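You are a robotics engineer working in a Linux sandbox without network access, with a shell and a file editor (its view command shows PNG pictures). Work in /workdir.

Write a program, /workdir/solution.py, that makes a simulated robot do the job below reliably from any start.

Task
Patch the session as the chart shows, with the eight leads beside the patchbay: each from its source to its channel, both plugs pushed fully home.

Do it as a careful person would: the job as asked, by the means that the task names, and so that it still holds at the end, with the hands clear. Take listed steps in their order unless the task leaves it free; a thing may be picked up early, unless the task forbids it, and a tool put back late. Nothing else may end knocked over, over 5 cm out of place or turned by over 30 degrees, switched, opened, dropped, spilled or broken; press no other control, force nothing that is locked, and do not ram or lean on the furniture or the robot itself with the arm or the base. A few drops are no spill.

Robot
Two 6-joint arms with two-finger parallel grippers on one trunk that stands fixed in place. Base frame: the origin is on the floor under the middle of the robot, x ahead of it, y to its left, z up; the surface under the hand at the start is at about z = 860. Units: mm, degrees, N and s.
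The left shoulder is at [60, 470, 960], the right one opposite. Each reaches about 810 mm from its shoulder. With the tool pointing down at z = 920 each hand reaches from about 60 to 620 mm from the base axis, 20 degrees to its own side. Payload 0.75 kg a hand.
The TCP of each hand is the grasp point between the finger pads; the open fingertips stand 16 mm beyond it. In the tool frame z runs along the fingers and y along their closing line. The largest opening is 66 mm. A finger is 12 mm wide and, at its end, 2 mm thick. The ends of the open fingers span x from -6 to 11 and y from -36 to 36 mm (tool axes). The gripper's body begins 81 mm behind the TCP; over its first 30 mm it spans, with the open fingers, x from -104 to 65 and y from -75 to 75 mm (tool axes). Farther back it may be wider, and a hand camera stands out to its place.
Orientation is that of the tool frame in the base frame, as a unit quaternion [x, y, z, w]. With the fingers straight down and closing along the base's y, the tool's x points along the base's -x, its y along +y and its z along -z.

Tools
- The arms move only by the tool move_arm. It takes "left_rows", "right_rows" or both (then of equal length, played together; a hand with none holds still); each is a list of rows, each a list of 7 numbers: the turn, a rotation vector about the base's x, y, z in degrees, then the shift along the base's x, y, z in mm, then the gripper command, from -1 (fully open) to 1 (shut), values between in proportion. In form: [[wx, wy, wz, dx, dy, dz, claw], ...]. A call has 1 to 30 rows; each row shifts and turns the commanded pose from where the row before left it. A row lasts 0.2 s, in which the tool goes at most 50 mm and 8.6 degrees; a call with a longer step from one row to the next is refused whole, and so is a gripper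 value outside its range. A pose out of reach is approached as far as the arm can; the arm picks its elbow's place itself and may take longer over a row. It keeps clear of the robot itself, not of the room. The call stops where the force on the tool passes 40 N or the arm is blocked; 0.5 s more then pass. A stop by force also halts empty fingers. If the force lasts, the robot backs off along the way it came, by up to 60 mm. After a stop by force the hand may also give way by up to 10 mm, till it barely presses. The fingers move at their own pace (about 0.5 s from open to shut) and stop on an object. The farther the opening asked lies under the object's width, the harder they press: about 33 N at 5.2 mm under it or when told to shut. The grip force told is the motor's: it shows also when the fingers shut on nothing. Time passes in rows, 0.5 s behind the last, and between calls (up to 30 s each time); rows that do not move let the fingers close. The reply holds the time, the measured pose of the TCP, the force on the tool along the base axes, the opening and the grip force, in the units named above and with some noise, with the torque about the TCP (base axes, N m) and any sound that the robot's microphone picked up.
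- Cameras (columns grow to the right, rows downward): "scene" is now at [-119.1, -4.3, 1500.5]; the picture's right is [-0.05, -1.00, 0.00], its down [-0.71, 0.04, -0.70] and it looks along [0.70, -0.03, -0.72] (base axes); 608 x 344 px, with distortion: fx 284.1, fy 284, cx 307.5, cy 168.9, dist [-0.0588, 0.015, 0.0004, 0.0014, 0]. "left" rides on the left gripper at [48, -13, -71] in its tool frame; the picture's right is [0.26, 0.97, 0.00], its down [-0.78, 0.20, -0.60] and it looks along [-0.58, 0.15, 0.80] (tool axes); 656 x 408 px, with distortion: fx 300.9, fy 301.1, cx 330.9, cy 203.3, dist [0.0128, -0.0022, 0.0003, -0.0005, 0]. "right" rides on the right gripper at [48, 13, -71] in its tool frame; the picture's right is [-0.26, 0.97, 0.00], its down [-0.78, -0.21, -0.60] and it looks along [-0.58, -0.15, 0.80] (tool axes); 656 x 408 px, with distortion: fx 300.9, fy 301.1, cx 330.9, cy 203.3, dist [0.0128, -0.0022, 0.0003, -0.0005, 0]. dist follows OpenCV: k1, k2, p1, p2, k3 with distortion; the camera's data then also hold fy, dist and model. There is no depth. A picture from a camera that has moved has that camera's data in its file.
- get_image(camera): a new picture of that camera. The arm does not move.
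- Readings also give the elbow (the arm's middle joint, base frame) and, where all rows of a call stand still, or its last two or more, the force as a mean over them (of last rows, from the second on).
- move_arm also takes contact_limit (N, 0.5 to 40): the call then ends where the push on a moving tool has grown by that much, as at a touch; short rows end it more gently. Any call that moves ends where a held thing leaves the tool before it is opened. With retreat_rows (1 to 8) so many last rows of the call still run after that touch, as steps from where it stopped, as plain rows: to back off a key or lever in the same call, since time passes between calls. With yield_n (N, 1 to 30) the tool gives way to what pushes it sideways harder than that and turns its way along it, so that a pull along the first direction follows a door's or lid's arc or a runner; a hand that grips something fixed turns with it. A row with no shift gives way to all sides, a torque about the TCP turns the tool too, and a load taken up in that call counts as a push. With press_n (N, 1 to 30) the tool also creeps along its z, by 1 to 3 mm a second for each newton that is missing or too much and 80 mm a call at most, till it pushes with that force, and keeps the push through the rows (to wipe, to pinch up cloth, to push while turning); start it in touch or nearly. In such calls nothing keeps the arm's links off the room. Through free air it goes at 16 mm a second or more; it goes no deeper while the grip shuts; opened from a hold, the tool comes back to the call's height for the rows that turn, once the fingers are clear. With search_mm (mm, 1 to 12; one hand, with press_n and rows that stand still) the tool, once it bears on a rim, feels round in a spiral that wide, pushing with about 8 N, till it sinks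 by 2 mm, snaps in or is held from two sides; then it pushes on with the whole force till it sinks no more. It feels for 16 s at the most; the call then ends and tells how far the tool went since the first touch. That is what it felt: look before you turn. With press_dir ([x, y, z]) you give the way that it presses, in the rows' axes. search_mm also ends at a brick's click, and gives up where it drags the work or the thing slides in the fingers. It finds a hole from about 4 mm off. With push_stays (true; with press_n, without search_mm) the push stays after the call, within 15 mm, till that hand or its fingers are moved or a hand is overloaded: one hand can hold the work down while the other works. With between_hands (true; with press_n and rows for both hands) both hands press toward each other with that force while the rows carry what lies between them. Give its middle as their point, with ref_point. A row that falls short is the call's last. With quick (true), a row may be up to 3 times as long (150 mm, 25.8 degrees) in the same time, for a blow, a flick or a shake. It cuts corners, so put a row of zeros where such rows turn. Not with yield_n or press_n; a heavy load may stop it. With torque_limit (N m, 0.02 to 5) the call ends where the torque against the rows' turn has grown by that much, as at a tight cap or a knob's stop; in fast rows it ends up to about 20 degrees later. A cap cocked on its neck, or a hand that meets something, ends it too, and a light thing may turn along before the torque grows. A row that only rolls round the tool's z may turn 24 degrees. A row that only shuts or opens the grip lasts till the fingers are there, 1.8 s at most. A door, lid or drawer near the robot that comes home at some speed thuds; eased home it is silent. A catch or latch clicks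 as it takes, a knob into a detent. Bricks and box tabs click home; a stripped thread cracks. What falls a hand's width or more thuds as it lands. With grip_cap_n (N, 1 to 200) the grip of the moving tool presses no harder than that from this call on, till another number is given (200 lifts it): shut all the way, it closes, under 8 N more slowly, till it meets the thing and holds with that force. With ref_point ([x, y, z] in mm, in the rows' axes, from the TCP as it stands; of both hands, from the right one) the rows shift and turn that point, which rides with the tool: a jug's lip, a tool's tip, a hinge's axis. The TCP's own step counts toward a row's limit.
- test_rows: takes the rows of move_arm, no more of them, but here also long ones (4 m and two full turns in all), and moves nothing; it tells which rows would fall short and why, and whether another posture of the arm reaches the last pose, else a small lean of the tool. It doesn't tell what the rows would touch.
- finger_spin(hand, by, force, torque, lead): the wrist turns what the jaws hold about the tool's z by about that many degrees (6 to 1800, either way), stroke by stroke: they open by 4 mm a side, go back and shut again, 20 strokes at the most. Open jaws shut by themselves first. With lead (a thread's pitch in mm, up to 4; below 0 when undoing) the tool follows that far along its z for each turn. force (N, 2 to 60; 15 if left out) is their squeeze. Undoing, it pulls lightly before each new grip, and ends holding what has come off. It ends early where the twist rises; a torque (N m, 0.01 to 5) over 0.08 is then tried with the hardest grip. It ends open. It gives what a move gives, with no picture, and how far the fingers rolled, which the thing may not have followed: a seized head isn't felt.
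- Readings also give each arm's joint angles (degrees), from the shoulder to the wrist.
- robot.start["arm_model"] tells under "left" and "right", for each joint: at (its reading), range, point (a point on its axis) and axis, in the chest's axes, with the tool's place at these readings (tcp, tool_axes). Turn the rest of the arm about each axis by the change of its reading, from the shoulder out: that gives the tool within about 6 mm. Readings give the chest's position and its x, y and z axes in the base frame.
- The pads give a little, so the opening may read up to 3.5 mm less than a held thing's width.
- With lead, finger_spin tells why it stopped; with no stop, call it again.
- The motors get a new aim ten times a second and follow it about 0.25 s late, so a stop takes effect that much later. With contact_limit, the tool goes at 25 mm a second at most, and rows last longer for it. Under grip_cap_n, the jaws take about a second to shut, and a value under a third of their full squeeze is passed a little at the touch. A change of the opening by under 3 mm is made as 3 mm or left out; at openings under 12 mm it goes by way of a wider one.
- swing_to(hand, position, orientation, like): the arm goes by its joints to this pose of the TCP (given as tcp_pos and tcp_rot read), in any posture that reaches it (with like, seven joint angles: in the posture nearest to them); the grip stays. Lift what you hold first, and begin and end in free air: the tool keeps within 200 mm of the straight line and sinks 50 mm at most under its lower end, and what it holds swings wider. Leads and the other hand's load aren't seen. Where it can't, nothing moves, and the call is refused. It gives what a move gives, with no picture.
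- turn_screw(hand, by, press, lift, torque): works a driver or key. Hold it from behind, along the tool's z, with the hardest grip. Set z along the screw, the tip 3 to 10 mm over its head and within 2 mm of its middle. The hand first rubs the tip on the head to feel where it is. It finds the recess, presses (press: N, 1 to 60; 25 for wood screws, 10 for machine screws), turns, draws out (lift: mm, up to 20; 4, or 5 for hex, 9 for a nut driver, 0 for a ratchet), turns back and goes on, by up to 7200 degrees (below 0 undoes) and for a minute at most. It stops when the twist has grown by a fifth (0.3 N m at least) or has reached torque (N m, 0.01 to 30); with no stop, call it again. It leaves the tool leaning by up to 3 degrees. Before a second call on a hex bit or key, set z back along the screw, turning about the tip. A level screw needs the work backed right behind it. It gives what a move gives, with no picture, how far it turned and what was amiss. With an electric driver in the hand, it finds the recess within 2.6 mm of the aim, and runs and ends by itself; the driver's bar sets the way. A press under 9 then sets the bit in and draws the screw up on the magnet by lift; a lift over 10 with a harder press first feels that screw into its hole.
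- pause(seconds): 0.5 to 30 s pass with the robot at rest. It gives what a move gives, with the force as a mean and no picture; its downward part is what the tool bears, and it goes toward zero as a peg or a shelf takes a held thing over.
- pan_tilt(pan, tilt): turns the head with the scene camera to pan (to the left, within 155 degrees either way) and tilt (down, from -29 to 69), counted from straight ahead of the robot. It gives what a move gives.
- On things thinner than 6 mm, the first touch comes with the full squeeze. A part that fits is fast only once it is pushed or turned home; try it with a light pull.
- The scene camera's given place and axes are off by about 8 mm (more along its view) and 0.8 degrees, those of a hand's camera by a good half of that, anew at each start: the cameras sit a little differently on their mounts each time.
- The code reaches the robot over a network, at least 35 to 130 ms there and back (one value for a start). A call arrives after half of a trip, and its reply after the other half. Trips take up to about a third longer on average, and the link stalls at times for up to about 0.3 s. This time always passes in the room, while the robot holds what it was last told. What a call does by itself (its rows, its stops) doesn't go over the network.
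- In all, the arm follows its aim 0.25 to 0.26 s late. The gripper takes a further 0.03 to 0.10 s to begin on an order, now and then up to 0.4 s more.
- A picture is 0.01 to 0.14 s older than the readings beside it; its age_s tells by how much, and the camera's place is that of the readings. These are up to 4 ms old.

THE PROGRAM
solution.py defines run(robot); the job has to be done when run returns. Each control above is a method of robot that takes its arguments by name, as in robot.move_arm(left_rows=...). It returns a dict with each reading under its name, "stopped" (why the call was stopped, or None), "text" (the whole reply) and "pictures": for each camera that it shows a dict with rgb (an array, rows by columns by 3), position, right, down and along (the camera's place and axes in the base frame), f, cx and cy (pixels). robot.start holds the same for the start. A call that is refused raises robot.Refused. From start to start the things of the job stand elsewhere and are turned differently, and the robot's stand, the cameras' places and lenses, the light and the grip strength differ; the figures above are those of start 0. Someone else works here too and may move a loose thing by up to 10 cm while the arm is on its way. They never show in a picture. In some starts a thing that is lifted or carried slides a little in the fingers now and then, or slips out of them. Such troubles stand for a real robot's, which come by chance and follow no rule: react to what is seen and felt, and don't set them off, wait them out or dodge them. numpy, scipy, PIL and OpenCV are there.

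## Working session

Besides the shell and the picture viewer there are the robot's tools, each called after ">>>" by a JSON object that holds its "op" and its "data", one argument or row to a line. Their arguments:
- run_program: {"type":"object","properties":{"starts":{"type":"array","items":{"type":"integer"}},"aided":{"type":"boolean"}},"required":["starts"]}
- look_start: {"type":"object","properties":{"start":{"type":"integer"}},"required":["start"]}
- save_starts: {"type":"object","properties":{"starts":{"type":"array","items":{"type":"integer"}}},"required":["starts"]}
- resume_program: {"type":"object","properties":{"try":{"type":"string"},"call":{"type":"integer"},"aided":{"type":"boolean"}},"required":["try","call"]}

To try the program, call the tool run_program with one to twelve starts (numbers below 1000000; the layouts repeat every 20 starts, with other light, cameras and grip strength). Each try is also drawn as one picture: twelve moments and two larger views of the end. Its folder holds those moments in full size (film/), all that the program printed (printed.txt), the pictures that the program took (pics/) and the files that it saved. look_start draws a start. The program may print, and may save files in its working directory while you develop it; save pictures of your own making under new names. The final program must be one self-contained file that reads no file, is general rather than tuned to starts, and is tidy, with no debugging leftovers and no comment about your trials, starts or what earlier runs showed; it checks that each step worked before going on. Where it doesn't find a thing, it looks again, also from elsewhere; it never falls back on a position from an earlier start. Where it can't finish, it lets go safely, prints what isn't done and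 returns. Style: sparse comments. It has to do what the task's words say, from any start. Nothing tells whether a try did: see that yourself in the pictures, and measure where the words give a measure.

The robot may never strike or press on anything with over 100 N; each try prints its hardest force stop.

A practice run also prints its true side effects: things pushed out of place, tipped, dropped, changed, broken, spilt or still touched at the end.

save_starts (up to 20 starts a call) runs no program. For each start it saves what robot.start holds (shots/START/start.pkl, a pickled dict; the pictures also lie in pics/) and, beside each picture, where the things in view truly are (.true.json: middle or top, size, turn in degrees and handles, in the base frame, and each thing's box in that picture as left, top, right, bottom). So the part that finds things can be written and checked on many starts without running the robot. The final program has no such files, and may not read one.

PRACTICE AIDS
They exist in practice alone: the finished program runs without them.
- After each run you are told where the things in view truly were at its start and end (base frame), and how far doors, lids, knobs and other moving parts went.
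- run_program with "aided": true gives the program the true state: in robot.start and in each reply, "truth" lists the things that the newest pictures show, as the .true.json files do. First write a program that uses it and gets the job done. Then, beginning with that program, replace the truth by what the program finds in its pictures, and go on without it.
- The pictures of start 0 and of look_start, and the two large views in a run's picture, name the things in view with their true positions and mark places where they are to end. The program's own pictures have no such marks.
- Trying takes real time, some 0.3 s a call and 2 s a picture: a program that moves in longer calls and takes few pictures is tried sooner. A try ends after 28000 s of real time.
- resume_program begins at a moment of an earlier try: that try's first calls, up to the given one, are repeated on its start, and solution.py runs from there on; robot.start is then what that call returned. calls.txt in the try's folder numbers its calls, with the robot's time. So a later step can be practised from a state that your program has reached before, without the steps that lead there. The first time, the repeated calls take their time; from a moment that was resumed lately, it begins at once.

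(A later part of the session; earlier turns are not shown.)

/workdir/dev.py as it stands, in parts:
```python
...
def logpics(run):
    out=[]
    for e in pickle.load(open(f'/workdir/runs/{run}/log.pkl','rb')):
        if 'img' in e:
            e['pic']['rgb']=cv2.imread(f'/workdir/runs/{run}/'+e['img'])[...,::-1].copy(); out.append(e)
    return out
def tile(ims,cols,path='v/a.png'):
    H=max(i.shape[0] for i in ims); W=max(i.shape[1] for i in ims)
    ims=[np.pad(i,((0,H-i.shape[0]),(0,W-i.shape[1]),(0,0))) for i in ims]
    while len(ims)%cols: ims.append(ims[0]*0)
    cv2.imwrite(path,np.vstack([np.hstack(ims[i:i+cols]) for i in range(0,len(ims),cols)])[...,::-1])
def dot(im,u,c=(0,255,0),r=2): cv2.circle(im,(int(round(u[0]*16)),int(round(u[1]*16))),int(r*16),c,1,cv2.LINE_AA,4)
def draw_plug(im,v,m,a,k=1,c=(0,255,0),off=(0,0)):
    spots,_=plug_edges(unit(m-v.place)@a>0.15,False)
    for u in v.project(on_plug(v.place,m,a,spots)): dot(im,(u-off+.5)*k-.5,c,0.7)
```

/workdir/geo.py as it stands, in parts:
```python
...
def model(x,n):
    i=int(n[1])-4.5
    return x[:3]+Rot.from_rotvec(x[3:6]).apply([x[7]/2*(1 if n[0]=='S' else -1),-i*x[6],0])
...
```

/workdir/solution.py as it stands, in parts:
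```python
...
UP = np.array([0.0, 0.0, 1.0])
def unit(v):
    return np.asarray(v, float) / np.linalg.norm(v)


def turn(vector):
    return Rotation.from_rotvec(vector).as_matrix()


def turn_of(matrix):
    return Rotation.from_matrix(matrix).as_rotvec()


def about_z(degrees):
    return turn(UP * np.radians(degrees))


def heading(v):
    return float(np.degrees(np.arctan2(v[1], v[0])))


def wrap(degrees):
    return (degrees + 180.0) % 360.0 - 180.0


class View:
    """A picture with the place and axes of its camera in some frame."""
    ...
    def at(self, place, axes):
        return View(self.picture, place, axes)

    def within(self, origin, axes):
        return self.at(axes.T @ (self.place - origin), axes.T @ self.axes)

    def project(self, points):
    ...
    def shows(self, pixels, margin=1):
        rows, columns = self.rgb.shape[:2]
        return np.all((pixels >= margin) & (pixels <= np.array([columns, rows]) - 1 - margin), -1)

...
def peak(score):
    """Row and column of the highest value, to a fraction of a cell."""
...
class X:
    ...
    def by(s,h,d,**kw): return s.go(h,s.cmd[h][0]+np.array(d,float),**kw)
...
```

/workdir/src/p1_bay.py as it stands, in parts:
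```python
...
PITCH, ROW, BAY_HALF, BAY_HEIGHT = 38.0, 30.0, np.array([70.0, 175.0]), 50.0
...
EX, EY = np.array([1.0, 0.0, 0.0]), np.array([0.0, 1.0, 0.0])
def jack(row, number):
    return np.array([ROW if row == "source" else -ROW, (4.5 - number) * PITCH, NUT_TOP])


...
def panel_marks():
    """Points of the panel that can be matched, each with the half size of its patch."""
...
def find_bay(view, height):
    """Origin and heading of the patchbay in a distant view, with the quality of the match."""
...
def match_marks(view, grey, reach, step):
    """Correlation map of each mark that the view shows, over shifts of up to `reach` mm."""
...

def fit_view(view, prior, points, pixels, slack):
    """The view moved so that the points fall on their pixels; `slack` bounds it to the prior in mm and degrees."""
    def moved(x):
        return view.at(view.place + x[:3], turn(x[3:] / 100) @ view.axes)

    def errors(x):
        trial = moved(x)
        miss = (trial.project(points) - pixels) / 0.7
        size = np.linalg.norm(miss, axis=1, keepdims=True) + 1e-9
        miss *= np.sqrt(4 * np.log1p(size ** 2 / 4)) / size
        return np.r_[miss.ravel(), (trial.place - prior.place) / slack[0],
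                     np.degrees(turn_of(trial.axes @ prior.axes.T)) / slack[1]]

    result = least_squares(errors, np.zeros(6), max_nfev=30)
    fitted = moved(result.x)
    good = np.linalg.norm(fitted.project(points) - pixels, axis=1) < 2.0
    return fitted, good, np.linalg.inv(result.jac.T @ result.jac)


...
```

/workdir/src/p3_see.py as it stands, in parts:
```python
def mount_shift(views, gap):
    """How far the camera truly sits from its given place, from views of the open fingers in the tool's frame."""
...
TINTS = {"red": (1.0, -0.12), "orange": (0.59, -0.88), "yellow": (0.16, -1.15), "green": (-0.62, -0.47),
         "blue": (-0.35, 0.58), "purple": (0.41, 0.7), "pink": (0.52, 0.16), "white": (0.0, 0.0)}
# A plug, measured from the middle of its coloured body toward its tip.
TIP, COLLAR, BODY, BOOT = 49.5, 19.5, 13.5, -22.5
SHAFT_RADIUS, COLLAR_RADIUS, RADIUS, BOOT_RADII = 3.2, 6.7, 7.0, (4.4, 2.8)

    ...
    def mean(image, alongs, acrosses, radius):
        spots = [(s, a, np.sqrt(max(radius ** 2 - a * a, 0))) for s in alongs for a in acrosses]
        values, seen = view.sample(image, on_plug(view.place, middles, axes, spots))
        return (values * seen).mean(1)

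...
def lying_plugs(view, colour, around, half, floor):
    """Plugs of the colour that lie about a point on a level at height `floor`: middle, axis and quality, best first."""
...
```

```bash
cd /workdir && python3 - <<'E'
s=open('src/p1_bay.py').read()
i=s.index('def fit_view')
s=s[:i]+'''def nudged(view, nudge):
    return view.at(view.place + nudge[:3], turn(nudge[3:]) @ view.axes)


def register(view, doubt, nudge, reach):
    """Fits the nudge that puts the panel's marks on a view. Returns it, its covariance, marks found and missed."""
    grey, weight = view.grey(), np.linalg.cholesky(np.linalg.inv(doubt)).T
    maps = match_marks(nudged(view, nudge), grey, reach, 1.0)
    if len(maps) < 3:
        return None
    votes = sum(cv2.dilate(np.clip(score, 0, 1) ** 3, np.ones((3, 3))) for _, score in maps)
    nudge = nudge - np.r_[peak(cv2.GaussianBlur(votes, (0, 0), 1.5))[0] - round(reach), 0, 0, 0, 0]
    for span, step in ((min(reach, 7.0), 0.5), (3.0, 0.5), (1.5, 0.25)):
        moved, points, pixels = nudged(view, nudge), [], []
        maps = match_marks(moved, grey, span, step)
        for point, score in maps:
            place, quality = peak(score)
            offset = place * step - span
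            if quality > 0.68 and np.abs(offset).max() < span - step:
                points.append(point)
                pixels.append(moved.project(point + np.r_[offset, 0]))
        if len(points) < 3:
            return None

        def errors(x):
            miss = (nudged(view, x).project(points) - pixels) / 0.8
            size = np.linalg.norm(miss, axis=1, keepdims=True) + 1e-9
            return np.r_[(miss * np.sqrt(4 * np.log1p(size ** 2 / 4)) / size).ravel(), weight @ x]

        fit = least_squares(errors, nudge, x_scale=np.sqrt(np.diag(doubt)), max_nfev=30)
        nudge = fit.x
    found = int((np.linalg.norm(nudged(view, nudge).project(points) - pixels, axis=1) < 2.0).sum())
    if found < 3 or np.sum((weight @ nudge) ** 2) > 16 + 2 * found:
        return None
    return nudge, np.linalg.inv(fit.jac.T @ fit.jac), found, len(maps) - found
'''
open('src/p1_bay.py','w').write(s)
E
cat > src/p4_hand.py <<'E'


SLACK = np.radians([0.29, 0.6, 0.4, 0.12, 0.1, 0.2])
FLEX = np.radians(0.35)
OPEN = 66.0


class Trouble(Exception):
    """A step did not work and has to be taken again."""


def tool_axes(axis, closing, angle):
    """Axes of a tool that holds a plug at `angle` degrees to its fingers, the tip on the camera's side."""
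    cos, sin, normal = np.cos(np.radians(angle)), np.sin(np.radians(angle)), np.cross(axis, closing)
    return np.array([axis * sin - normal * cos, closing, axis * cos + normal * sin]).T


def upright(bearing, lean=0.0):
    """Axes of a tool that points down, its camera toward `bearing`, leaning away from the camera by `lean`."""
    return tool_axes(-UP, about_z(bearing) @ -EY, lean)


class Hand:
    """One arm, moved in the patchbay's frame. A Kalman filter keeps track of what its readings are off by."""

    def __init__(self, robot, name):
        start = robot.start
        self.robot, self.name, self.side = robot, name, 1 if name == "left" else -1
        self.chain = Chain(start["arm_model"][name], np.array(start["chest position"]), start["chest axes"])
        self.slack, self.claw = np.zeros(6), -1.0
        self.read(start)
        self.mount = View(start["pictures"][name]).within(*self.chain.forward(self.joints)[:2])
        self.mount_shift = np.zeros(3)
        self.expect_bay([380.0, 0.0, 910.0], 0.0)

    def expect_bay(self, origin, yaw):
        """State: the patchbay's origin and heading, then the lasting and the passing offsets of the joints."""
        self.state = np.r_[origin, np.radians([yaw, 0, 1.0, -1.3, 0, 0, 0]), np.zeros(6)]
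        self.doubt = np.diag(np.r_[10, 10, 4, np.radians([1.5, 1.2, 1.0, 1.2, 2, 2, 2.5]), np.full(6, FLEX)] ** 2)

    def read(self, reply):
        place, axes = reply[self.name + "_tcp_pos"], Rotation.from_quat(reply[self.name + "_tcp_rot"]).as_matrix()
        self.joints = self.chain.solve(place, axes, np.radians(reply[self.name + "_joint angles"])[JOINTS])[0]
        self.gap = reply[self.name + "_finger_gap"]

    def frame(self):
        return self.state[:3], turn(UP * self.state[3]), self.state[4:10] + self.state[10:]

    def pose(self, joints=None):
        origin, frame, offsets = self.frame()
        place, axes, _ = self.chain.forward((self.joints if joints is None else joints) + offsets)
        return frame.T @ (place - origin), frame.T @ axes

    def joints_for(self, place, axes, seed=None):
        """Joint angles that bring the tool to a pose, or None where it is out of reach."""
        origin, frame, offsets = self.frame()
        joints = self.chain.reach(origin + frame @ place, frame @ axes, None if seed is None else seed + offsets)
        return None if joints is None else joints - offsets

    def shoulder(self):
        origin, frame, _ = self.frame()
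        return frame.T @ (self.chain.points[1] - origin)

    def inward(self, place):
        """Bearing from a place to the shoulder."""
        return heading(self.shoulder() - place)

    def within_reach(self, place, axes):
        """The pose, with the tool raised away from the shoulder as far as is needed to reach it."""
        hinge = unit(np.cross(UP, self.shoulder() - place))
        for angle in np.radians(np.arange(0, 100, 4)):
            if self.joints_for(place, turn(hinge * angle) @ axes) is not None:
                return place, turn(hinge * angle) @ axes
        raise Trouble("a place is out of reach")

    def path(self, poses, pace):
        """Joint angles row by row: straight lines between the poses, turning as the joints would."""
        path = [self.joints]
        for place, axes in poses:
            first, last = path[-1], self.joints_for(place, axes)
            if last is None:
                raise Trouble("a place is out of reach")
            begin = self.pose(first)[0]
            turns = [self.pose(first + (last - first) * share)[1] for share in np.linspace(0, 1, 7)]
            swing = 6 * max(np.degrees(np.linalg.norm(turn_of(b @ a.T))) for a, b in zip(turns, turns[1:]))
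            count = int(max(np.linalg.norm(place - begin) / pace, swing / 7.5)) + 1
            for share in np.arange(1, count + 1) / count:
                blend = first + (last - first) * share
                straight = self.joints_for(begin + (place - begin) * share, self.pose(blend)[1], blend)
                path.append(blend if straight is None else straight)
        return path

    def go(self, *poses, gap=None, pace=40.0, **options):
        """Moves through the poses. Each joint is aimed ahead by the slack that its friction leaves."""
        path, rows = self.path(poses, pace), []
        note("path", self, path)  #DEV
        self.claw = self.claw if gap is None else 1 - 2 * gap / OPEN
        place, axes, _ = self.chain.forward(self.joints + self.slack)
        for before, joints in zip(path, path[1:]):
            self.slack = np.clip(self.slack + 15 * (joints - before), -SLACK, SLACK)
            next_place, next_axes, _ = self.chain.forward(joints + self.slack)
            row = np.r_[np.degrees(turn_of(next_axes @ axes.T)), next_place - place]
            parts = int(max(np.linalg.norm(row[:3]) / 8.55, np.linalg.norm(row[3:]) / 49.5)) + 1
            rows += [row / parts] * parts
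            place, axes = next_place, next_axes
        for first in range(0, len(rows), 30):
            if self.play(rows[first:first + 30], **options)["stopped"]:
                raise Trouble("the arm was stopped")

    def play(self, rows, **options):
        rows = [[*map(float, row), self.claw] for row in rows]
        reply = self.robot.move_arm(**{self.name + "_rows": rows}, **options)
        self.take_in(reply)
        if reply["stopped"] or "press_n" in options:
            self.slack = np.zeros(6)
        return reply

    def take_in(self, reply):
        before = self.joints
        self.read(reply)
        keep = np.exp(-0.03 - np.linalg.norm(self.joints - before) / 0.7)
        decay = np.r_[np.ones(10), np.full(6, keep)]
        self.state = self.state * decay
        self.doubt = self.doubt * np.outer(decay, decay) + np.diag((1 - decay ** 2) * FLEX ** 2)

    def grip(self, gap, **options):
        self.claw = 1 - 2 * gap / OPEN
        return self.play([np.zeros(6)], **options)

    def camera(self, view):
        place, axes = self.pose()
        return view.at(place + axes @ (self.mount.place + self.mount_shift), axes @ self.mount.axes)

    def snap(self):
        view = View(self.robot.get_image(camera=self.name)["pictures"][self.name])
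        axes = view.axes @ self.mount.axes.T
        self.joints = self.chain.solve(view.place - axes @ self.mount.place, axes, self.joints)[0]
        return self.camera(view)

    def look(self, guesses=1):
        """A new view in the patchbay's frame, corrected by the panel where it shows."""
        view = self.snap()
        _, frame, offsets = self.frame()
        jacobian = self.chain.forward(self.joints + offsets)[2]
        shifts, turns = frame.T @ jacobian[:3], frame.T @ jacobian[3:]
        by_joint = np.vstack([shifts + np.cross(turns.T, view.place - self.pose()[0]).T, turns])
        by_state = np.c_[np.vstack([-frame.T, np.zeros((3, 3))]), -np.r_[np.cross(UP, view.place), UP], by_joint, by_joint]
        doubt = by_state @ self.doubt @ by_state.T + np.diag([0.01] * 3 + [1e-6] * 3)
        reach = float(np.clip(round(3 * np.sqrt(np.diag(doubt) @ [1, 1, 0, 2e4, 2e4, 0])), 5, 16))
        nudges = [np.zeros(6), *np.random.default_rng(0).multivariate_normal(np.zeros(6), doubt, guesses - 1)]
        fits = list(filter(None, (register(view, doubt, nudge, reach) for nudge in nudges)))
        self.marks = 0
        if fits:
            nudge, left, self.marks, _ = max(fits, key=lambda fit: fit[2] - 0.5 * fit[3])
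            gain = self.doubt @ by_state.T @ np.linalg.inv(doubt)
            self.state = self.state + gain @ nudge
            self.doubt = self.doubt - gain @ (doubt - left) @ gain.T
        note("look", self, view, self.camera(view), reach, fits)  #DEV
        return self.camera(view)
E
cat > src/p2_kin.py <<'E'


JOINTS = [0, 1, 3, 4, 5, 6]


class Chain:
    """Kinematics of one arm, in the base frame."""

    def __init__(self, model, chest, chest_axes):
        frame = np.array(chest_axes, float).T
        self.zero = np.radians(np.array(model["at"])[JOINTS])
        self.limits = np.radians(np.array(model["range"])[JOINTS])
        self.points = np.array(model["point"])[JOINTS] @ frame.T + chest
        self.axes = [unit(frame @ axis) for axis in np.array(model["axis"])[JOINTS]]
        self.tcp = frame @ model["tcp"] + chest
        self.tool = Rotation.from_matrix(frame @ np.array(model["tool_axes"]).T).as_matrix()
        shoulder, elbow, _, wrist = self.points[1:5]
        self.wrist = self.tool.T @ (wrist - self.tcp)
        self.span = np.linalg.norm(elbow - shoulder) + np.linalg.norm(wrist - elbow) - 8

    def forward(self, joints):
        """Place and axes of the tool, and the Jacobian."""
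        spin, shift, points, axes = np.eye(3), np.zeros(3), [], []
        for point, axis, angle in zip(self.points, self.axes, joints - self.zero):
            points.append(spin @ point + shift)
            axes.append(spin @ axis)
            step = cv2.Rodrigues(axis * angle)[0]
            shift = shift + spin @ (point - step @ point)
            spin = spin @ step
        place = spin @ self.tcp + shift
        return place, spin @ self.tool, np.vstack([np.cross(axes, place - np.array(points)).T, np.array(axes).T])

    def solve(self, place, axes, joints):
        """Joint angles for a pose, found from the given ones on, and how far they fall short in mm."""
        scale = np.array([1, 1, 1, 200, 200, 200])
        for _ in range(40):
            now, now_axes, jacobian = self.forward(joints)
            miss = np.r_[place - now, turn_of(axes @ now_axes.T)] * scale
            if np.linalg.norm(miss) < 0.01:
                break
            jacobian = jacobian * scale[:, None]
            step = np.linalg.solve(jacobian.T @ jacobian + 25 * np.eye(6), jacobian.T @ miss)
            joints = joints + step * min(1, 0.4 / np.abs(step).max())
        return joints, float(np.linalg.norm(miss))

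    def reach(self, place, axes, seed=None):
        """Joint angles for a pose, well within their ranges and with the wrist bent down, or None."""
        arm = place + axes @ self.wrist - self.points[1]
        if np.linalg.norm(arm) > self.span:
            return None
        if seed is None:
            waist = self.axes[0][2] * np.radians(heading(arm))
            seed = np.array([waist, 0.2, 1.3, 0.0, 1.3, 0.0])
            seed[5] = turn_of(axes @ self.forward(seed)[1].T) @ self.forward(seed)[2][3:, 5]
        joints, miss = self.solve(place, axes, seed)
        joints = np.radians(wrap(np.degrees(joints)))
        inside = np.all(np.abs(joints - self.limits.mean(1)) < np.diff(self.limits).ravel() / 2 - 0.07)
        return joints if miss < 0.5 and inside and abs(joints[3]) < 1.5 else None
E
python3 - <<'E'
import re
s=open('/workdir/src/p3_see.py').read()
s=s.replace('49.5, 19.5, 13.5, -22.5','50.0, 20.0, 14.0, -22.0').replace('(4.4, 2.8)','(4.2, 3.0)')
open('/workdir/src/p3_see.py','w').write(s)
E
cat > mk.py <<'E'
import sys, glob
# mk.py [tail files]: with tails a development build, without the clean one
src=''.join(open(f).read() for f in sorted(glob.glob('/workdir/src/p*.py')))
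if len(sys.argv)>1: src+=''.join('\n'+open(f).read() for f in ['/workdir/d_tail.py']+sys.argv[1:] if f!='dev')
else: src=''.join(l for l in src.splitlines(True) if '#DEV' not in l)
open('/workdir/solution.py','w').write(src); compile(src,'solution.py','exec')
E
cat > t8.py <<'E'
from dev import *
note=lambda *a:None
class R: pass
for s in (0,1,12,17):
    r=R(); r.start=st=start(s); o,yaw,q=find_bay(View(st['pictures']['scene']),910); L=logpics(f'010_start{s}')
    for h in ('left','right'):
        H=Hand(r,h); H.expect_bay(o,yaw)
        E=[e for e in L if f'_{h[0]}_p' in e['img']]
        vs=[View(e['pic']).at(H.mount.place,H.mount.axes) for e in E]
        sh=mount_shift([View(st['pictures'][h]).at(H.mount.place,H.mount.axes),vs[5],vs[6]],66); print(s,h,sh)
        if sh is not None: H.mount_shift=sh
        for k,i in enumerate([9,8,0,1,2,3,4,5,6,7,10]):
            e=E[i]; H.take_in(e['r']); r.get_image=lambda camera:{'pictures':{h:e['pic']}}
            p0,A0=H.pose(); t=time.time(); H.look(12 if k==0 else 1); p1,A1=H.pose()
            print('   ',i,H.marks,p1-p0,np.degrees(turn_of(A1@A0.T)),'%.2f'%(time.time()-t))
        print('  ',H.state[:3]-o,np.degrees(H.state[3])-yaw,np.degrees(H.state[4:10]))
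E
python3 t8.py
```

```text
0 left [ 0.14 -1.12 -1.75]Traceback (most recent call last):
  File "/workdir/t8.py", line 14, in <module>
    p0,A0=H.pose(); t=time.time(); H.look(12 if k==0 else 1); p1,A1=H.pose()
                                   ~~~~~~^^^^^^^^^^^^^^^^^^^
  File "<string>", line 558, in look
NameError: name 'note' is not defined. Did you mean: 'None'?
```

```bash
cd /workdir && sed -i '2a def note(*a): pass' dev.py && python3 t8.py
```

```text
0 left [ 0.14 -1.12 -1.75]
    9 46 [11.81 -4.84  1.77] [ 1.17 -1.5   4.05] 2.00
    8 30 [-0.   -2.69  0.15] [-0.03  0.19  0.1 ] 0.16
    0 25 [ 2.05  0.93 -0.5 ] [-0.09  0.16  0.12] 0.14
    1 30 [-0.58 -0.39 -0.17] [-0.06  0.22 -0.18] 0.14
    2 9 [ 0.41 -0.1   1.03] [-0.06 -0.2  -0.04] 0.04
    3 5 [ 0.69 -0.52  0.22] [-0.11 -0.12  0.15] 0.08
    4 8 [ 0.22  1.13 -0.14] [ 0.05 -0.22  0.09] 0.05
    5 0 [-1.37  0.65  0.18] [ 0.13 -0.09  0.07] 0.01
    6 10 [-1.08  1.53 -1.34] [0.35 0.06 0.07] 0.05
    7 3 [ 0.44 -0.07  0.53] [-0.07 -0.1   0.02] 0.05
    10 28 [-0.53 -0.9  -0.09] [ 0.01  0.12 -0.05] 0.14
   [-9.56  6.55 -1.61] 0.5373674476870951 [-0.08  1.01 -1.16 -1.26  0.35  4.51]
0 right [-0.12  2.65  2.63]
    9 49 [ 9.82 -8.78  0.9 ] [0.84 2.01 2.92] 1.97
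    8 31 [ 1.92 -0.58  0.15] [ 0.04 -0.09 -0.  ] 0.16
    0 26 [ 2.75 -1.38 -1.01] [0.1  0.12 0.04] 0.15
    1 29 [ 1.45 -1.63  0.32] [-0.37 -0.41 -0.22] 0.15
    2 15 [ 1.32 -1.79 -0.06] [-0.11 -0.16 -0.06] 0.06
    3 15 [ 1.45 -0.32  0.32] [ 0.34 -0.13  0.12] 0.10
    4 9 [ 0.63 -1.85 -0.22] [ 0.05  0.05 -0.1 ] 0.05
    5 0 [-0.59  0.79 -0.64] [-0.05  0.01  0.03] 0.01
    6 8 [-0.68 -1.44 -0.06] [-0.28  0.1   0.02] 0.05
    7 9 [ 0.65 -0.18 -0.13] [ 0.1  -0.06  0.04] 0.06
    10 28 [ 0.17 -0.4  -0.31] [-0.05  0.01 -0.08] 0.15
   [-7.73  6.18 -2.05] -0.8122518115240926 [-1.1   1.14 -1.45  1.67  0.64 -2.85]
1 left [ 7.91  2.11 -6.43]
    9 47 [-0.51 -7.18 -0.87] [-0.79 -1.53 -0.08] 1.97
    8 32 [0.82 0.1  0.55] [-0.17 -0.12  0.01] 0.16
    0 32 [ 1.81  2.64 -0.19] [-0.    0.17 -0.08] 0.15
    1 38 [0.02 2.02 0.94] [-0.07 -0.12 -0.01] 0.15
    2 19 [0.4  2.1  0.68] [ 0.09 -0.1  -0.14] 0.07
    3 18 [1.46 0.08 0.28] [-0.18  0.12  0.1 ] 0.11
    4 12 [0.46 1.58 0.3 ] [ 0.11  0.03 -0.08] 0.06
    5 3 [-0.65  2.12 -0.09] [ 0.3   0.46 -0.  ] 0.03
    6 11 [ 0.6   0.28 -0.11] [0.07 0.24 0.05] 0.05
    7 12 [1.11 0.23 0.31] [-0.07 -0.08 -0.07] 0.06
    10 37 [-0.17  0.31 -0.02] [-0.03  0.   -0.01] 0.15
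   [ 0.94  0.59 -1.62] 0.6491908545344596 [ 0.61  0.87 -0.83 -0.49 -1.65  1.45]
1 right [ 1.61 -1.09 -0.05]
    9 48 [-4.91 -6.13  1.06] [-0.39  0.77 -0.78] 1.99
    8 36 [ 0.03 -0.67  0.25] [-0.03 -0.05 -0.04] 0.17
    0 27 [ 1.53 -0.9  -0.58] [ 0.11  0.12 -0.01] 0.15
    1 32 [ 0.04 -0.48  0.19] [-0.28 -0.39 -0.09] 0.15
    2 14 [ 0.09 -1.34  0.07] [-0.05  0.11  0.06] 0.05
    3 14 [ 0.09 -0.23 -0.  ] [ 0.14  0.11 -0.04] 0.10
    4 9 [ 0.43 -1.47 -0.33] [-0.18  0.06 -0.14] 0.06
    5 0 [ 0.06 -0.91  0.  ] [-0.2   0.01 -0.09] 0.01
    6 9 [-0.35 -2.05 -0.89] [-0.32  0.18 -0.03] 0.05
    7 11 [ 0.67 -0.33  0.22] [ 0.07 -0.05  0.06] 0.06
    10 32 [-0.21  0.71  0.34] [ 0.1  -0.01  0.02] 0.15
   [ 1.26  3.66 -0.74] 0.5668762566684009 [-0.5   0.79 -1.13  0.4   0.7  -0.36]
12 left [ 5.16 -3.52  1.08]
    9 40 [ 3.99 10.84  1.31] [ 3.21  1.46 -0.41] 1.96
    8 29 [ 2.09 -0.38 -0.09] [ 0.01 -0.26 -0.08] 0.16
    0 25 [ 2.59  1.26 -0.91] [ 0.11 -0.01 -0.08] 0.14
    1 30 [ 1.78  0.23 -0.38] [ 0.32 -0.38  0.15] 0.15
    2 15 [ 1.96  1.5  -0.14] [ 0.17 -0.26  0.15] 0.06
    3 14 [ 0.8  -0.46 -0.27] [-0.19 -0.25  0.01] 0.10
    4 7 [ 0.23  1.33 -0.47] [ 0.26 -0.09 -0.05] 0.05
    5 0 [-0.93 -1.41 -0.51] [ 0.02 -0.   -0.04] 0.01
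    6 8 [-1.38  1.03 -0.81] [0.44 0.3  0.02] 0.04
    7 8 [ 0.42 -0.45 -0.44] [-0.   -0.27  0.08] 0.05
    10 29 [ 0.37 -0.41 -1.  ] [-0.07  0.    0.13] 0.15
   [-5.48 -0.08 -1.84] 0.18850140347815092 [-0.54  1.33 -1.34 -0.77  3.36 -1.06]
12 right [ 0.6  -5.69  6.2 ]
    9 43 [ 3.05 -2.91  0.26] [-1.77  0.06  0.16] 1.95
    8 38 [1.66 1.26 0.34] [0.26 0.06 0.08] 0.16
    0 28 [ 2.52 -0.83 -0.18] [ 0.43  0.02 -0.06] 0.14
    1 35 [ 0.26 -0.52  0.54] [-0.   -0.16  0.28] 0.15
    2 12 [ 0.55 -1.26  1.57] [ 0.09 -0.12  0.25] 0.05
    3 14 [ 1.04 -0.34  0.05] [ 0.29  0.01 -0.24] 0.09
    4 7 [ 0.91 -1.59 -0.04] [ 0.08 -0.2  -0.08] 0.05
    5 0 [-1.25  0.03  0.13] [-0.14 -0.05  0.11] 0.01
    6 9 [-0.09 -1.91 -0.78] [-0.35 -0.07  0.  ] 0.05
    7 9 [ 0.   -0.46  1.23] [ 0.25 -0.14 -0.06] 0.05
    10 34 [-0.43  0.53  0.06] [-0.14  0.04  0.21] 0.14
   [-3.83  0.53 -2.08] -0.9197727626229071 [ 0.2   1.04 -0.89 -0.57  0.76  0.85]
17 left [ 4.07  1.4  -5.81]
    9 47 [ -9.78 -10.74   2.26] [-0.2  -1.87 -2.7 ] 2.00
    8 34 [ 1.26 -1.15 -0.11] [-0.02 -0.19 -0.01] 0.17
    0 30 [ 1.85  0.89 -0.57] [ 0.13  0.04 -0.03] 0.16
    1 35 [-0.84  1.01 -0.44] [ 0.14 -0.19  0.17] 0.15
    2 21 [0.72 0.49 0.52] [ 0.03 -0.03 -0.14] 0.08
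    3 21 [ 2.58 -0.32 -0.39] [-0.14 -0.3  -0.18] 0.12
    4 11 [ 0.38  2.01 -1.07] [ 0.24  0.1  -0.  ] 0.06
    5 4 [-1.26  2.16 -0.2 ] [ 0.36  0.21 -0.05] 0.03
    6 9 [-1.19  0.07 -0.51] [ 0.06  0.06 -0.09] 0.05
    7 15 [ 0.99  0.22 -0.26] [ 0.03 -0.04 -0.02] 0.07
    10 36 [-0.55 -0.93  0.5 ] [-0.06  0.04  0.14] 0.15
   [ 6.15  2.1  -1.45] 0.06390354030025325 [ 1.17  0.38 -0.49 -1.37 -1.58 -1.43]
17 right [-4.17  0.91  8.38]
    9 12 [-30.35 -18.33   9.89] [-1.73 -2.45 -6.3 ] 1.92
    8 10 [ 5.23 -1.6   3.78] [ 0.78 -1.39 -0.57] 0.18
    0 7 [-0.71  2.45  3.23] [1.02 0.16 0.93] 0.15
    1 8 [  9.44 -11.48   2.33] [-0.51 -0.81 -1.66] 0.17
    2 4 [ 0.86 -5.44 -1.86] [ 0.45  0.55 -1.18] 0.08
    3 5 [ 2.47  1.62 -0.01] [ 0.27 -0.77  0.78] 0.11
    4 4 [ 1.19 -1.92  4.54] [ 0.42 -0.8   0.06] 0.06
    5 0 [-0.76  0.47  0.04] [-0.03 -0.16 -0.04] 0.01
    6 0 [-1.1   0.21  0.76] [ 0.03 -0.03 -0.03] 0.01
    7 6 [-2.6  -0.03  7.33] [ 0.49 -0.48  0.86] 0.06
    10 6 [ 4.98 -7.37  1.74] [ 0.09  0.1  -0.95] 0.16
   [26.38 14.94 -2.43] 2.501694529694335 [-1.24 -0.04 -1.68 -1.52  0.09  2.73]
```

```bash
cd /workdir && cat > t9.py <<'E'
from dev import *
class R: pass
s=17;h='right'
r=R(); r.start=st=start(s); o,yaw,q=find_bay(View(st['pictures']['scene']),910); L=logpics(f'010_start{s}')
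H=Hand(r,h); H.expect_bay(o,yaw); H.mount_shift=np.array([-4.17,.91,8.38])
E=[e for e in L if f'_{h[0]}_p' in e['img']]; ims=[]
for i in (9,8,0,1):
    e=E[i]; H.take_in(e['r']); r.get_image=lambda camera:{'pictures':{h:e['pic']}}
    v=H.snap(); im=v.rgb.copy()
    for p,_,_ in panel_marks(): dot(im,v.project(p))
    ims.append(im)
tile(ims,2)
E
python3 t9.py
```

```text
(no output)
```

View /workdir/v/a.png

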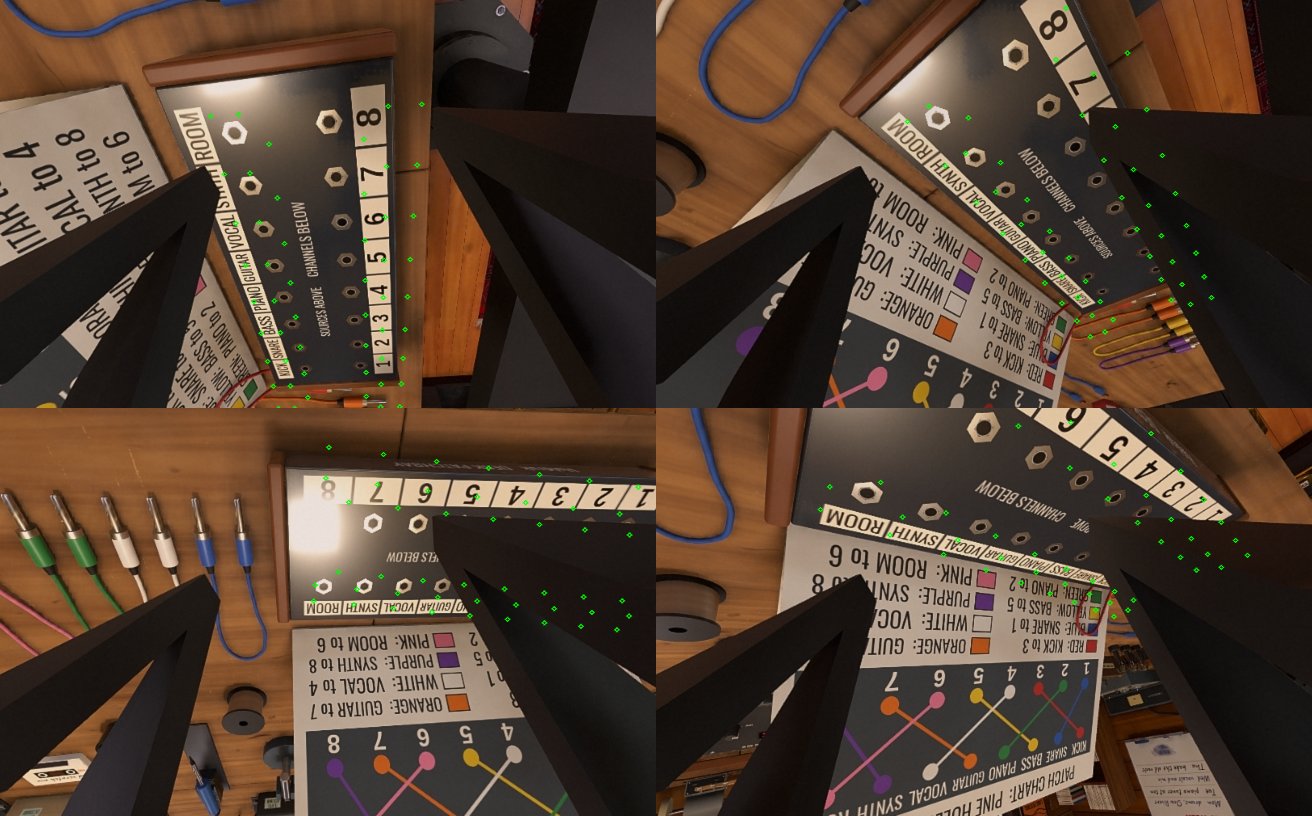

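```bash
cd /workdir && python3 - <<'E'
s=open('src/p1_bay.py').read()
s+='''

def register_anew(view, doubt):
    """Like register, where the view may be off by more than one jack."""
    def best(fits):
        return max(filter(None, fits), key=lambda fit: fit[2] - 0.5 * fit[3], default=None)

    fit = None
    for nudge in [np.zeros(6), *np.random.default_rng(0).multivariate_normal(np.zeros(6), 1.5 * doubt, 80)]:
        fit = best([fit, register(view, doubt, nudge, 16.0)])
        if fit and fit[2] >= 25:
            return best(register(view, doubt, fit[0] + np.r_[EY * PITCH * k, 0, 0, 0], 7.0) for k in (0, -1, 1))
    return None
'''
open('src/p1_bay.py','w').write(s)
s=open('src/p4_hand.py').read()
a=s.index('        nudges = [np.zeros(6)'); b=s.index('            gain = self.doubt')
s=s[:a]+'''        fit = register_anew(view, doubt) if anew else register(view, doubt, np.zeros(6), reach)
        self.marks = 0
        if fit:
            nudge, left, self.marks, _ = fit
'''+s[b:]
s=s.replace('def look(self, guesses=1)','def look(self, anew=False)').replace('reach, fits)  #DEV','reach, fit)  #DEV')
s=s.replace('[1.5, 1.2, 1.0, 1.2, 2, 2, 2.5]','[1.5, 1.5, 1.0, 1.2, 2.5, 2.5, 2.5]')
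open('src/p4_hand.py','w').write(s)
E
sed -i 's/H.look(12 if k==0 else 1)/H.look(k==0)/' t8.py; python3 t8.py | grep -A12 -E "^(17 right|0 left)"
```

```text
0 left [ 0.14 -1.12 -1.75]
    9 46 [11.8  -4.82  1.77] [ 1.17 -1.5   4.05] 0.70
    8 30 [-0.04 -2.82  0.15] [-0.04  0.21  0.09] 0.19
    0 25 [ 2.03  0.92 -0.49] [-0.1   0.17  0.12] 0.17
    1 30 [-0.62 -0.39 -0.16] [-0.07  0.24 -0.18] 0.15
    2 9 [ 0.38 -0.11  1.03] [-0.07 -0.2  -0.04] 0.04
    3 5 [ 0.69 -0.54  0.22] [-0.11 -0.12  0.15] 0.08
    4 8 [ 0.22  1.11 -0.14] [ 0.05 -0.22  0.09] 0.05
    5 0 [-1.37  0.65  0.18] [ 0.13 -0.09  0.07] 0.01
    6 10 [-1.08  1.52 -1.33] [0.35 0.06 0.07] 0.05
    7 3 [ 0.44 -0.08  0.53] [-0.07 -0.1   0.01] 0.05
    10 28 [-0.53 -0.9  -0.09] [ 0.01  0.12 -0.05] 0.14
   [-9.48  6.61 -1.57] 0.5487003931824033 [-0.09  1.01 -1.16 -1.27  0.36  4.52]
--
17 right [-4.17  0.91  8.38]
    9 51 [-21.4    2.75   1.01] [ 5.08 -0.39 -3.67] 4.46
    8 36 [ 1.87 -0.33  0.37] [ 0.13 -0.23 -0.05] 0.17
    0 31 [ 3.04 -1.18  0.14] [ 0.31 -0.01 -0.03] 0.17
    1 35 [ 0.05 -0.79  0.94] [-0.05 -0.27  0.03] 0.14
    2 17 [ 0.3  -0.89  0.83] [-0.03 -0.12  0.31] 0.06
    3 20 [ 1.45 -0.69 -0.85] [ 0.26  0.05 -0.27] 0.11
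    4 10 [ 0.89 -2.04 -0.12] [ 0.01 -0.19 -0.02] 0.06
    5 0 [-0.84  0.44  0.02] [-0.03 -0.14 -0.05] 0.01
    6 9 [-0.53 -2.22 -0.16] [-0.3   0.04 -0.11] 0.05
    7 12 [ 0.76 -0.19  0.19] [ 0.12 -0.08 -0.07] 0.06
    10 34 [-0.31  0.8   0.9 ] [-0.   -0.14  0.17] 0.14
   [18.77 12.48  0.19] 1.3791675312684544 [-0.64  0.51 -1.13  3.6  -3.33  1.89]
```

```bash
cd /workdir && cat t2.py
```

```text
from dev import *
def lc(rgb):
    l=np.log(rgb.astype(np.float32)+8); return np.stack([l[...,0]-l[...,1],l[...,2]-l[...,1],l.mean(-1)],-1)
out=[];crops=[]
for s in (1,3,4,6,7,8,9,14,16,17,18,19):
    o,yaw,q=find_bay(View(start(s)['pictures']['scene']),910)
    for e in logpics(f'007_start{s}'):
        if '_s_' in e['img']: continue
        v=View(e['pic']); side=1 if '_l_' in e['img'] else -1
        F=lc(v.rgb); cands=[]
        mid=[o[0]+20,o[1]+side*370,866]
        c,ok=v.sample(F,grid(mid,EX,EY,130,190,1.0))
        w=ok&(c[...,0]>0.15)&(c[...,1]<-0.2)&(c[...,2]>3.8); wood=np.median(c[w],0)
        for a in range(-45,46,9):
            A=about_z(a); P=grid(mid,A[:,0],A[:,1],150,200,1.0)
            c,ok=v.sample(F,P)
            def box(x,y,l,w): return np.roll(cv2.blur(c,(w,l)),(-x,-y),(0,1))
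            B=box(0,0,23,9); W=np.array([1,1,.5],np.float32)
            d=lambda X: np.linalg.norm((B-X)*W,axis=-1)
            var=np.sqrt(np.maximum(cv2.blur(c*c,(9,23))-B*B,0))@W
            sc=np.minimum.reduce([d(box(0,10,23,3)),d(box(0,-10,23,3)),(B-box(18,0,5,5))[...,2]*.5,np.linalg.norm((B-box(-30,0,19,5))*W,axis=-1)+.2,(box(-30,0,19,5)-box(18,0,5,5))[...,2]*.6])-var*.7
            sc[~ok]=-1
            for i,j in zip(*np.where((sc==cv2.dilate(sc,np.ones((15,15))))&(sc>0.08))): cands.append((sc[i,j],P[i,j],B[i,j],a))
        cands.sort(key=lambda c:-c[0]); kept=[]
        for c in cands:
            if all(np.linalg.norm(c[1]-k[1])>20 for k in kept):
                kept.append(c); A=about_z(c[3]); crops.append(v.sample(v.rgb,grid(c[1]-A[:,0]*10,A[:,0],A[:,1],45,13,1.0))[0]); out.append((s,side,c[0],*c[2],*wood))
pickle.dump((out,crops),open('col.pkl','wb'))
out=np.array(out); order=np.argsort(np.arctan2(out[:,4]+.2,out[:,3]-.1)); print(len(out))
tile([crops[i] for i in order],60,'v/b.png')
im=np.full((800,900,3),255,np.uint8); im2=im.copy()
for o,c in zip(out,crops):
    col=tuple(int(k) for k in c[55,13])
    dot(im,(300+o[3]*300,300-o[4]*300),col); dot(im,(300+o[6]*300,300-o[7]*300),(0,0,0),1)
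    dot(im2,(300+(o[3]-o[6]+.41)*300,300-(o[4]-o[7]-.5)*300),col)
tile([im,im2],2)
```

```bash
cd /workdir && cat > t10.py <<'E'
from dev import *
SIDE={'l':('red','orange','yellow','purple'),'r':('blue','white','green','pink')}
rows=[];ims=[];t0=time.time()
for s in (1,3,4,6,7,8,9,14,16,17,18,19):
    o,yaw,q=find_bay(View(start(s)['pictures']['scene']),910)
    for e in logpics(f'007_start{s}'):
        if '_s_' in e['img']: continue
        v=View(e['pic']); h=e['img'].split('_')[1]; side=1 if h=='l' else -1
        for c in SIDE[h]:
            P=lying_plugs(v,c,[o[0]+20,o[1]+side*330],220,859)
            for k,(m,a,sc,ed) in enumerate(P[:3]):
                rows.append((s,e['img'],c,k,m,a,sc,ed))
                u=v.project(m); K=3
                im=cv2.getRectSubPix(v.rgb,(90,110),(float(round(u[0])-.5),float(round(u[1])-.5))); im=cv2.resize(im,None,fx=2,fy=2,interpolation=cv2.INTER_CUBIC)
                draw_plug(im,v,m,a,2,off=(round(u[0])-45,round(u[1])-55)); cv2.putText(im,'%s %.2f %.2f'%(c[:2],sc,ed),(2,14),0,.5,(255,255,255),1); ims.append((sc*ed,im))
print(time.time()-t0,len(rows))
import collections
for c in TINTS: print(c,np.sort([r[6]*r[7] for r in rows if r[2]==c]).round(2))
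d=[]
for a,b in zip(rows,rows[1:]):
    if a[:3]==b[:3] and b[3]==1 and b[6]*b[7]>.4: d.append((wrap(heading(a[5])-heading(b[5])),np.linalg.norm(a[4]-b[4])-36,a[4][2]-b[4][2]))
print(len(d),np.percentile(np.abs(d),[50,80,95],axis=0))
ims.sort(key=lambda x:x[0]); lo=[i for s,i in ims if s>.2]
tile(lo[:50],10)
E
python3 t10.py
```

```text
58.78623032569885 505
red [0.13 0.16 0.3  0.31 0.47 0.58 0.6  0.62 0.62 0.64 0.67 0.68 0.69 0.7  0.71 0.71 0.71 0.71 0.72 0.74 0.75 0.76 0.77 0.78 0.8  0.81 0.82 0.83 0.83 0.84 0.84 0.84 0.87 0.88 0.88 0.89 0.9  0.9  0.93
 0.93 0.94 0.94]
orange [0.06 0.06 0.07 0.07 0.08 0.09 0.09 0.11 0.11 0.11 0.11 0.11 0.11 0.11 0.12 0.14 0.14 0.14 0.14 0.15 0.15 0.15 0.15 0.16 0.16 0.17 0.18 0.19 0.2  0.2  0.21 0.21 0.22 0.3  0.39 0.4  0.5  0.52 0.54
 0.56 0.56 0.57 0.58 0.6  0.6  0.63 0.63 0.64 0.64 0.64 0.67 0.67 0.67 0.67 0.68 0.68 0.68 0.69 0.7  0.71 0.71 0.72 0.72 0.72 0.74 0.76 0.76 0.77 0.77 0.78 0.78 0.78 0.78 0.8  0.8  0.8  0.8  0.8
 0.82 0.83 0.83 0.83 0.84 0.84 0.84 0.86 0.87 0.91]
yellow [0.12 0.15 0.17 0.2  0.22 0.26 0.26 0.3  0.34 0.34 0.35 0.36 0.37 0.38 0.39 0.5  0.54 0.63 0.63 0.65 0.68 0.69 0.7  0.72 0.75 0.77 0.77 0.78 0.79 0.8  0.81 0.81 0.81 0.82 0.84 0.85 0.85 0.86 0.88
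 0.88 0.89 0.89 0.9  0.91 0.91 0.92 0.92 0.92 0.92 0.93 0.93 0.94 0.94 0.94 0.94 0.94 0.95 0.96 0.96 0.97 0.97 0.98]
green [0.12 0.25 0.47 0.55 0.63 0.65 0.7  0.76 0.78 0.78 0.8  0.8  0.8  0.8  0.8  0.81 0.82 0.82 0.82 0.82 0.82 0.83 0.83 0.84 0.85 0.85 0.86 0.86 0.87 0.87 0.87 0.88 0.88 0.88 0.88 0.89 0.89 0.89 0.9
 0.91 0.91 0.91 0.91 0.91 0.91 0.92 0.92 0.92 0.92 0.93 0.93 0.93 0.94 0.94 0.94 0.94]
blue [0.12 0.28 0.28 0.33 0.34 0.38 0.42 0.5  0.52 0.56 0.58 0.61 0.66 0.67 0.68 0.68 0.73 0.75 0.76 0.77 0.78 0.8  0.8  0.8  0.81 0.81 0.81 0.82 0.83 0.83 0.83 0.84 0.88 0.89 0.89 0.9  0.9  0.91 0.91
 0.92 0.92 0.93 0.93 0.93 0.94 0.96 0.97]
purple [0.2  0.3  0.39 0.39 0.45 0.66 0.74 0.75 0.75 0.77 0.77 0.79 0.8  0.8  0.8  0.81 0.81 0.82 0.84 0.84 0.85 0.85 0.85 0.86 0.86 0.86 0.87 0.87 0.88 0.88 0.88 0.88 0.89 0.89 0.91 0.91 0.91 0.91 0.92
 0.92 0.93 0.93 0.93 0.93 0.93 0.93 0.93 0.94 0.94 0.94 0.94 0.94 0.94 0.94 0.94 0.95 0.96 0.96 0.96 0.96 0.97 0.97]
pink [0.07 0.08 0.09 0.11 0.14 0.3  0.31 0.35 0.36 0.38 0.45 0.52 0.52 0.54 0.59 0.61 0.65 0.65 0.65 0.66 0.69 0.69 0.69 0.69 0.7  0.7  0.71 0.72 0.72 0.72 0.72 0.73 0.74 0.74 0.76 0.76 0.78 0.78 0.78
 0.79 0.79 0.79 0.8  0.8  0.81 0.82 0.83 0.83 0.83 0.83 0.83 0.83 0.85 0.86 0.88 0.89 0.91 0.92 0.93 0.93 0.93 0.93 0.94 0.94]
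white [0.03 0.06 0.09 0.1  0.11 0.11 0.13 0.15 0.15 0.16 0.16 0.17 0.17 0.18 0.18 0.18 0.2  0.2  0.2  0.21 0.21 0.21 0.22 0.22 0.28 0.28 0.3  0.3  0.32 0.35 0.35 0.42 0.42 0.42 0.42 0.43 0.43 0.43 0.43
 0.44 0.44 0.45 0.45 0.45 0.45 0.46 0.47 0.47 0.47 0.47 0.47 0.48 0.49 0.5  0.51 0.51 0.52 0.53 0.53 0.53 0.54 0.54 0.54 0.54 0.54 0.55 0.55 0.55 0.56 0.57 0.58 0.58 0.59 0.61 0.61 0.62 0.63 0.65
 0.65 0.66 0.69 0.69 0.7  0.76]
170 [[0.5  0.72 1.2 ]
 [1.62 1.3  2.61]
 [6.03 2.27 4.59]]
```

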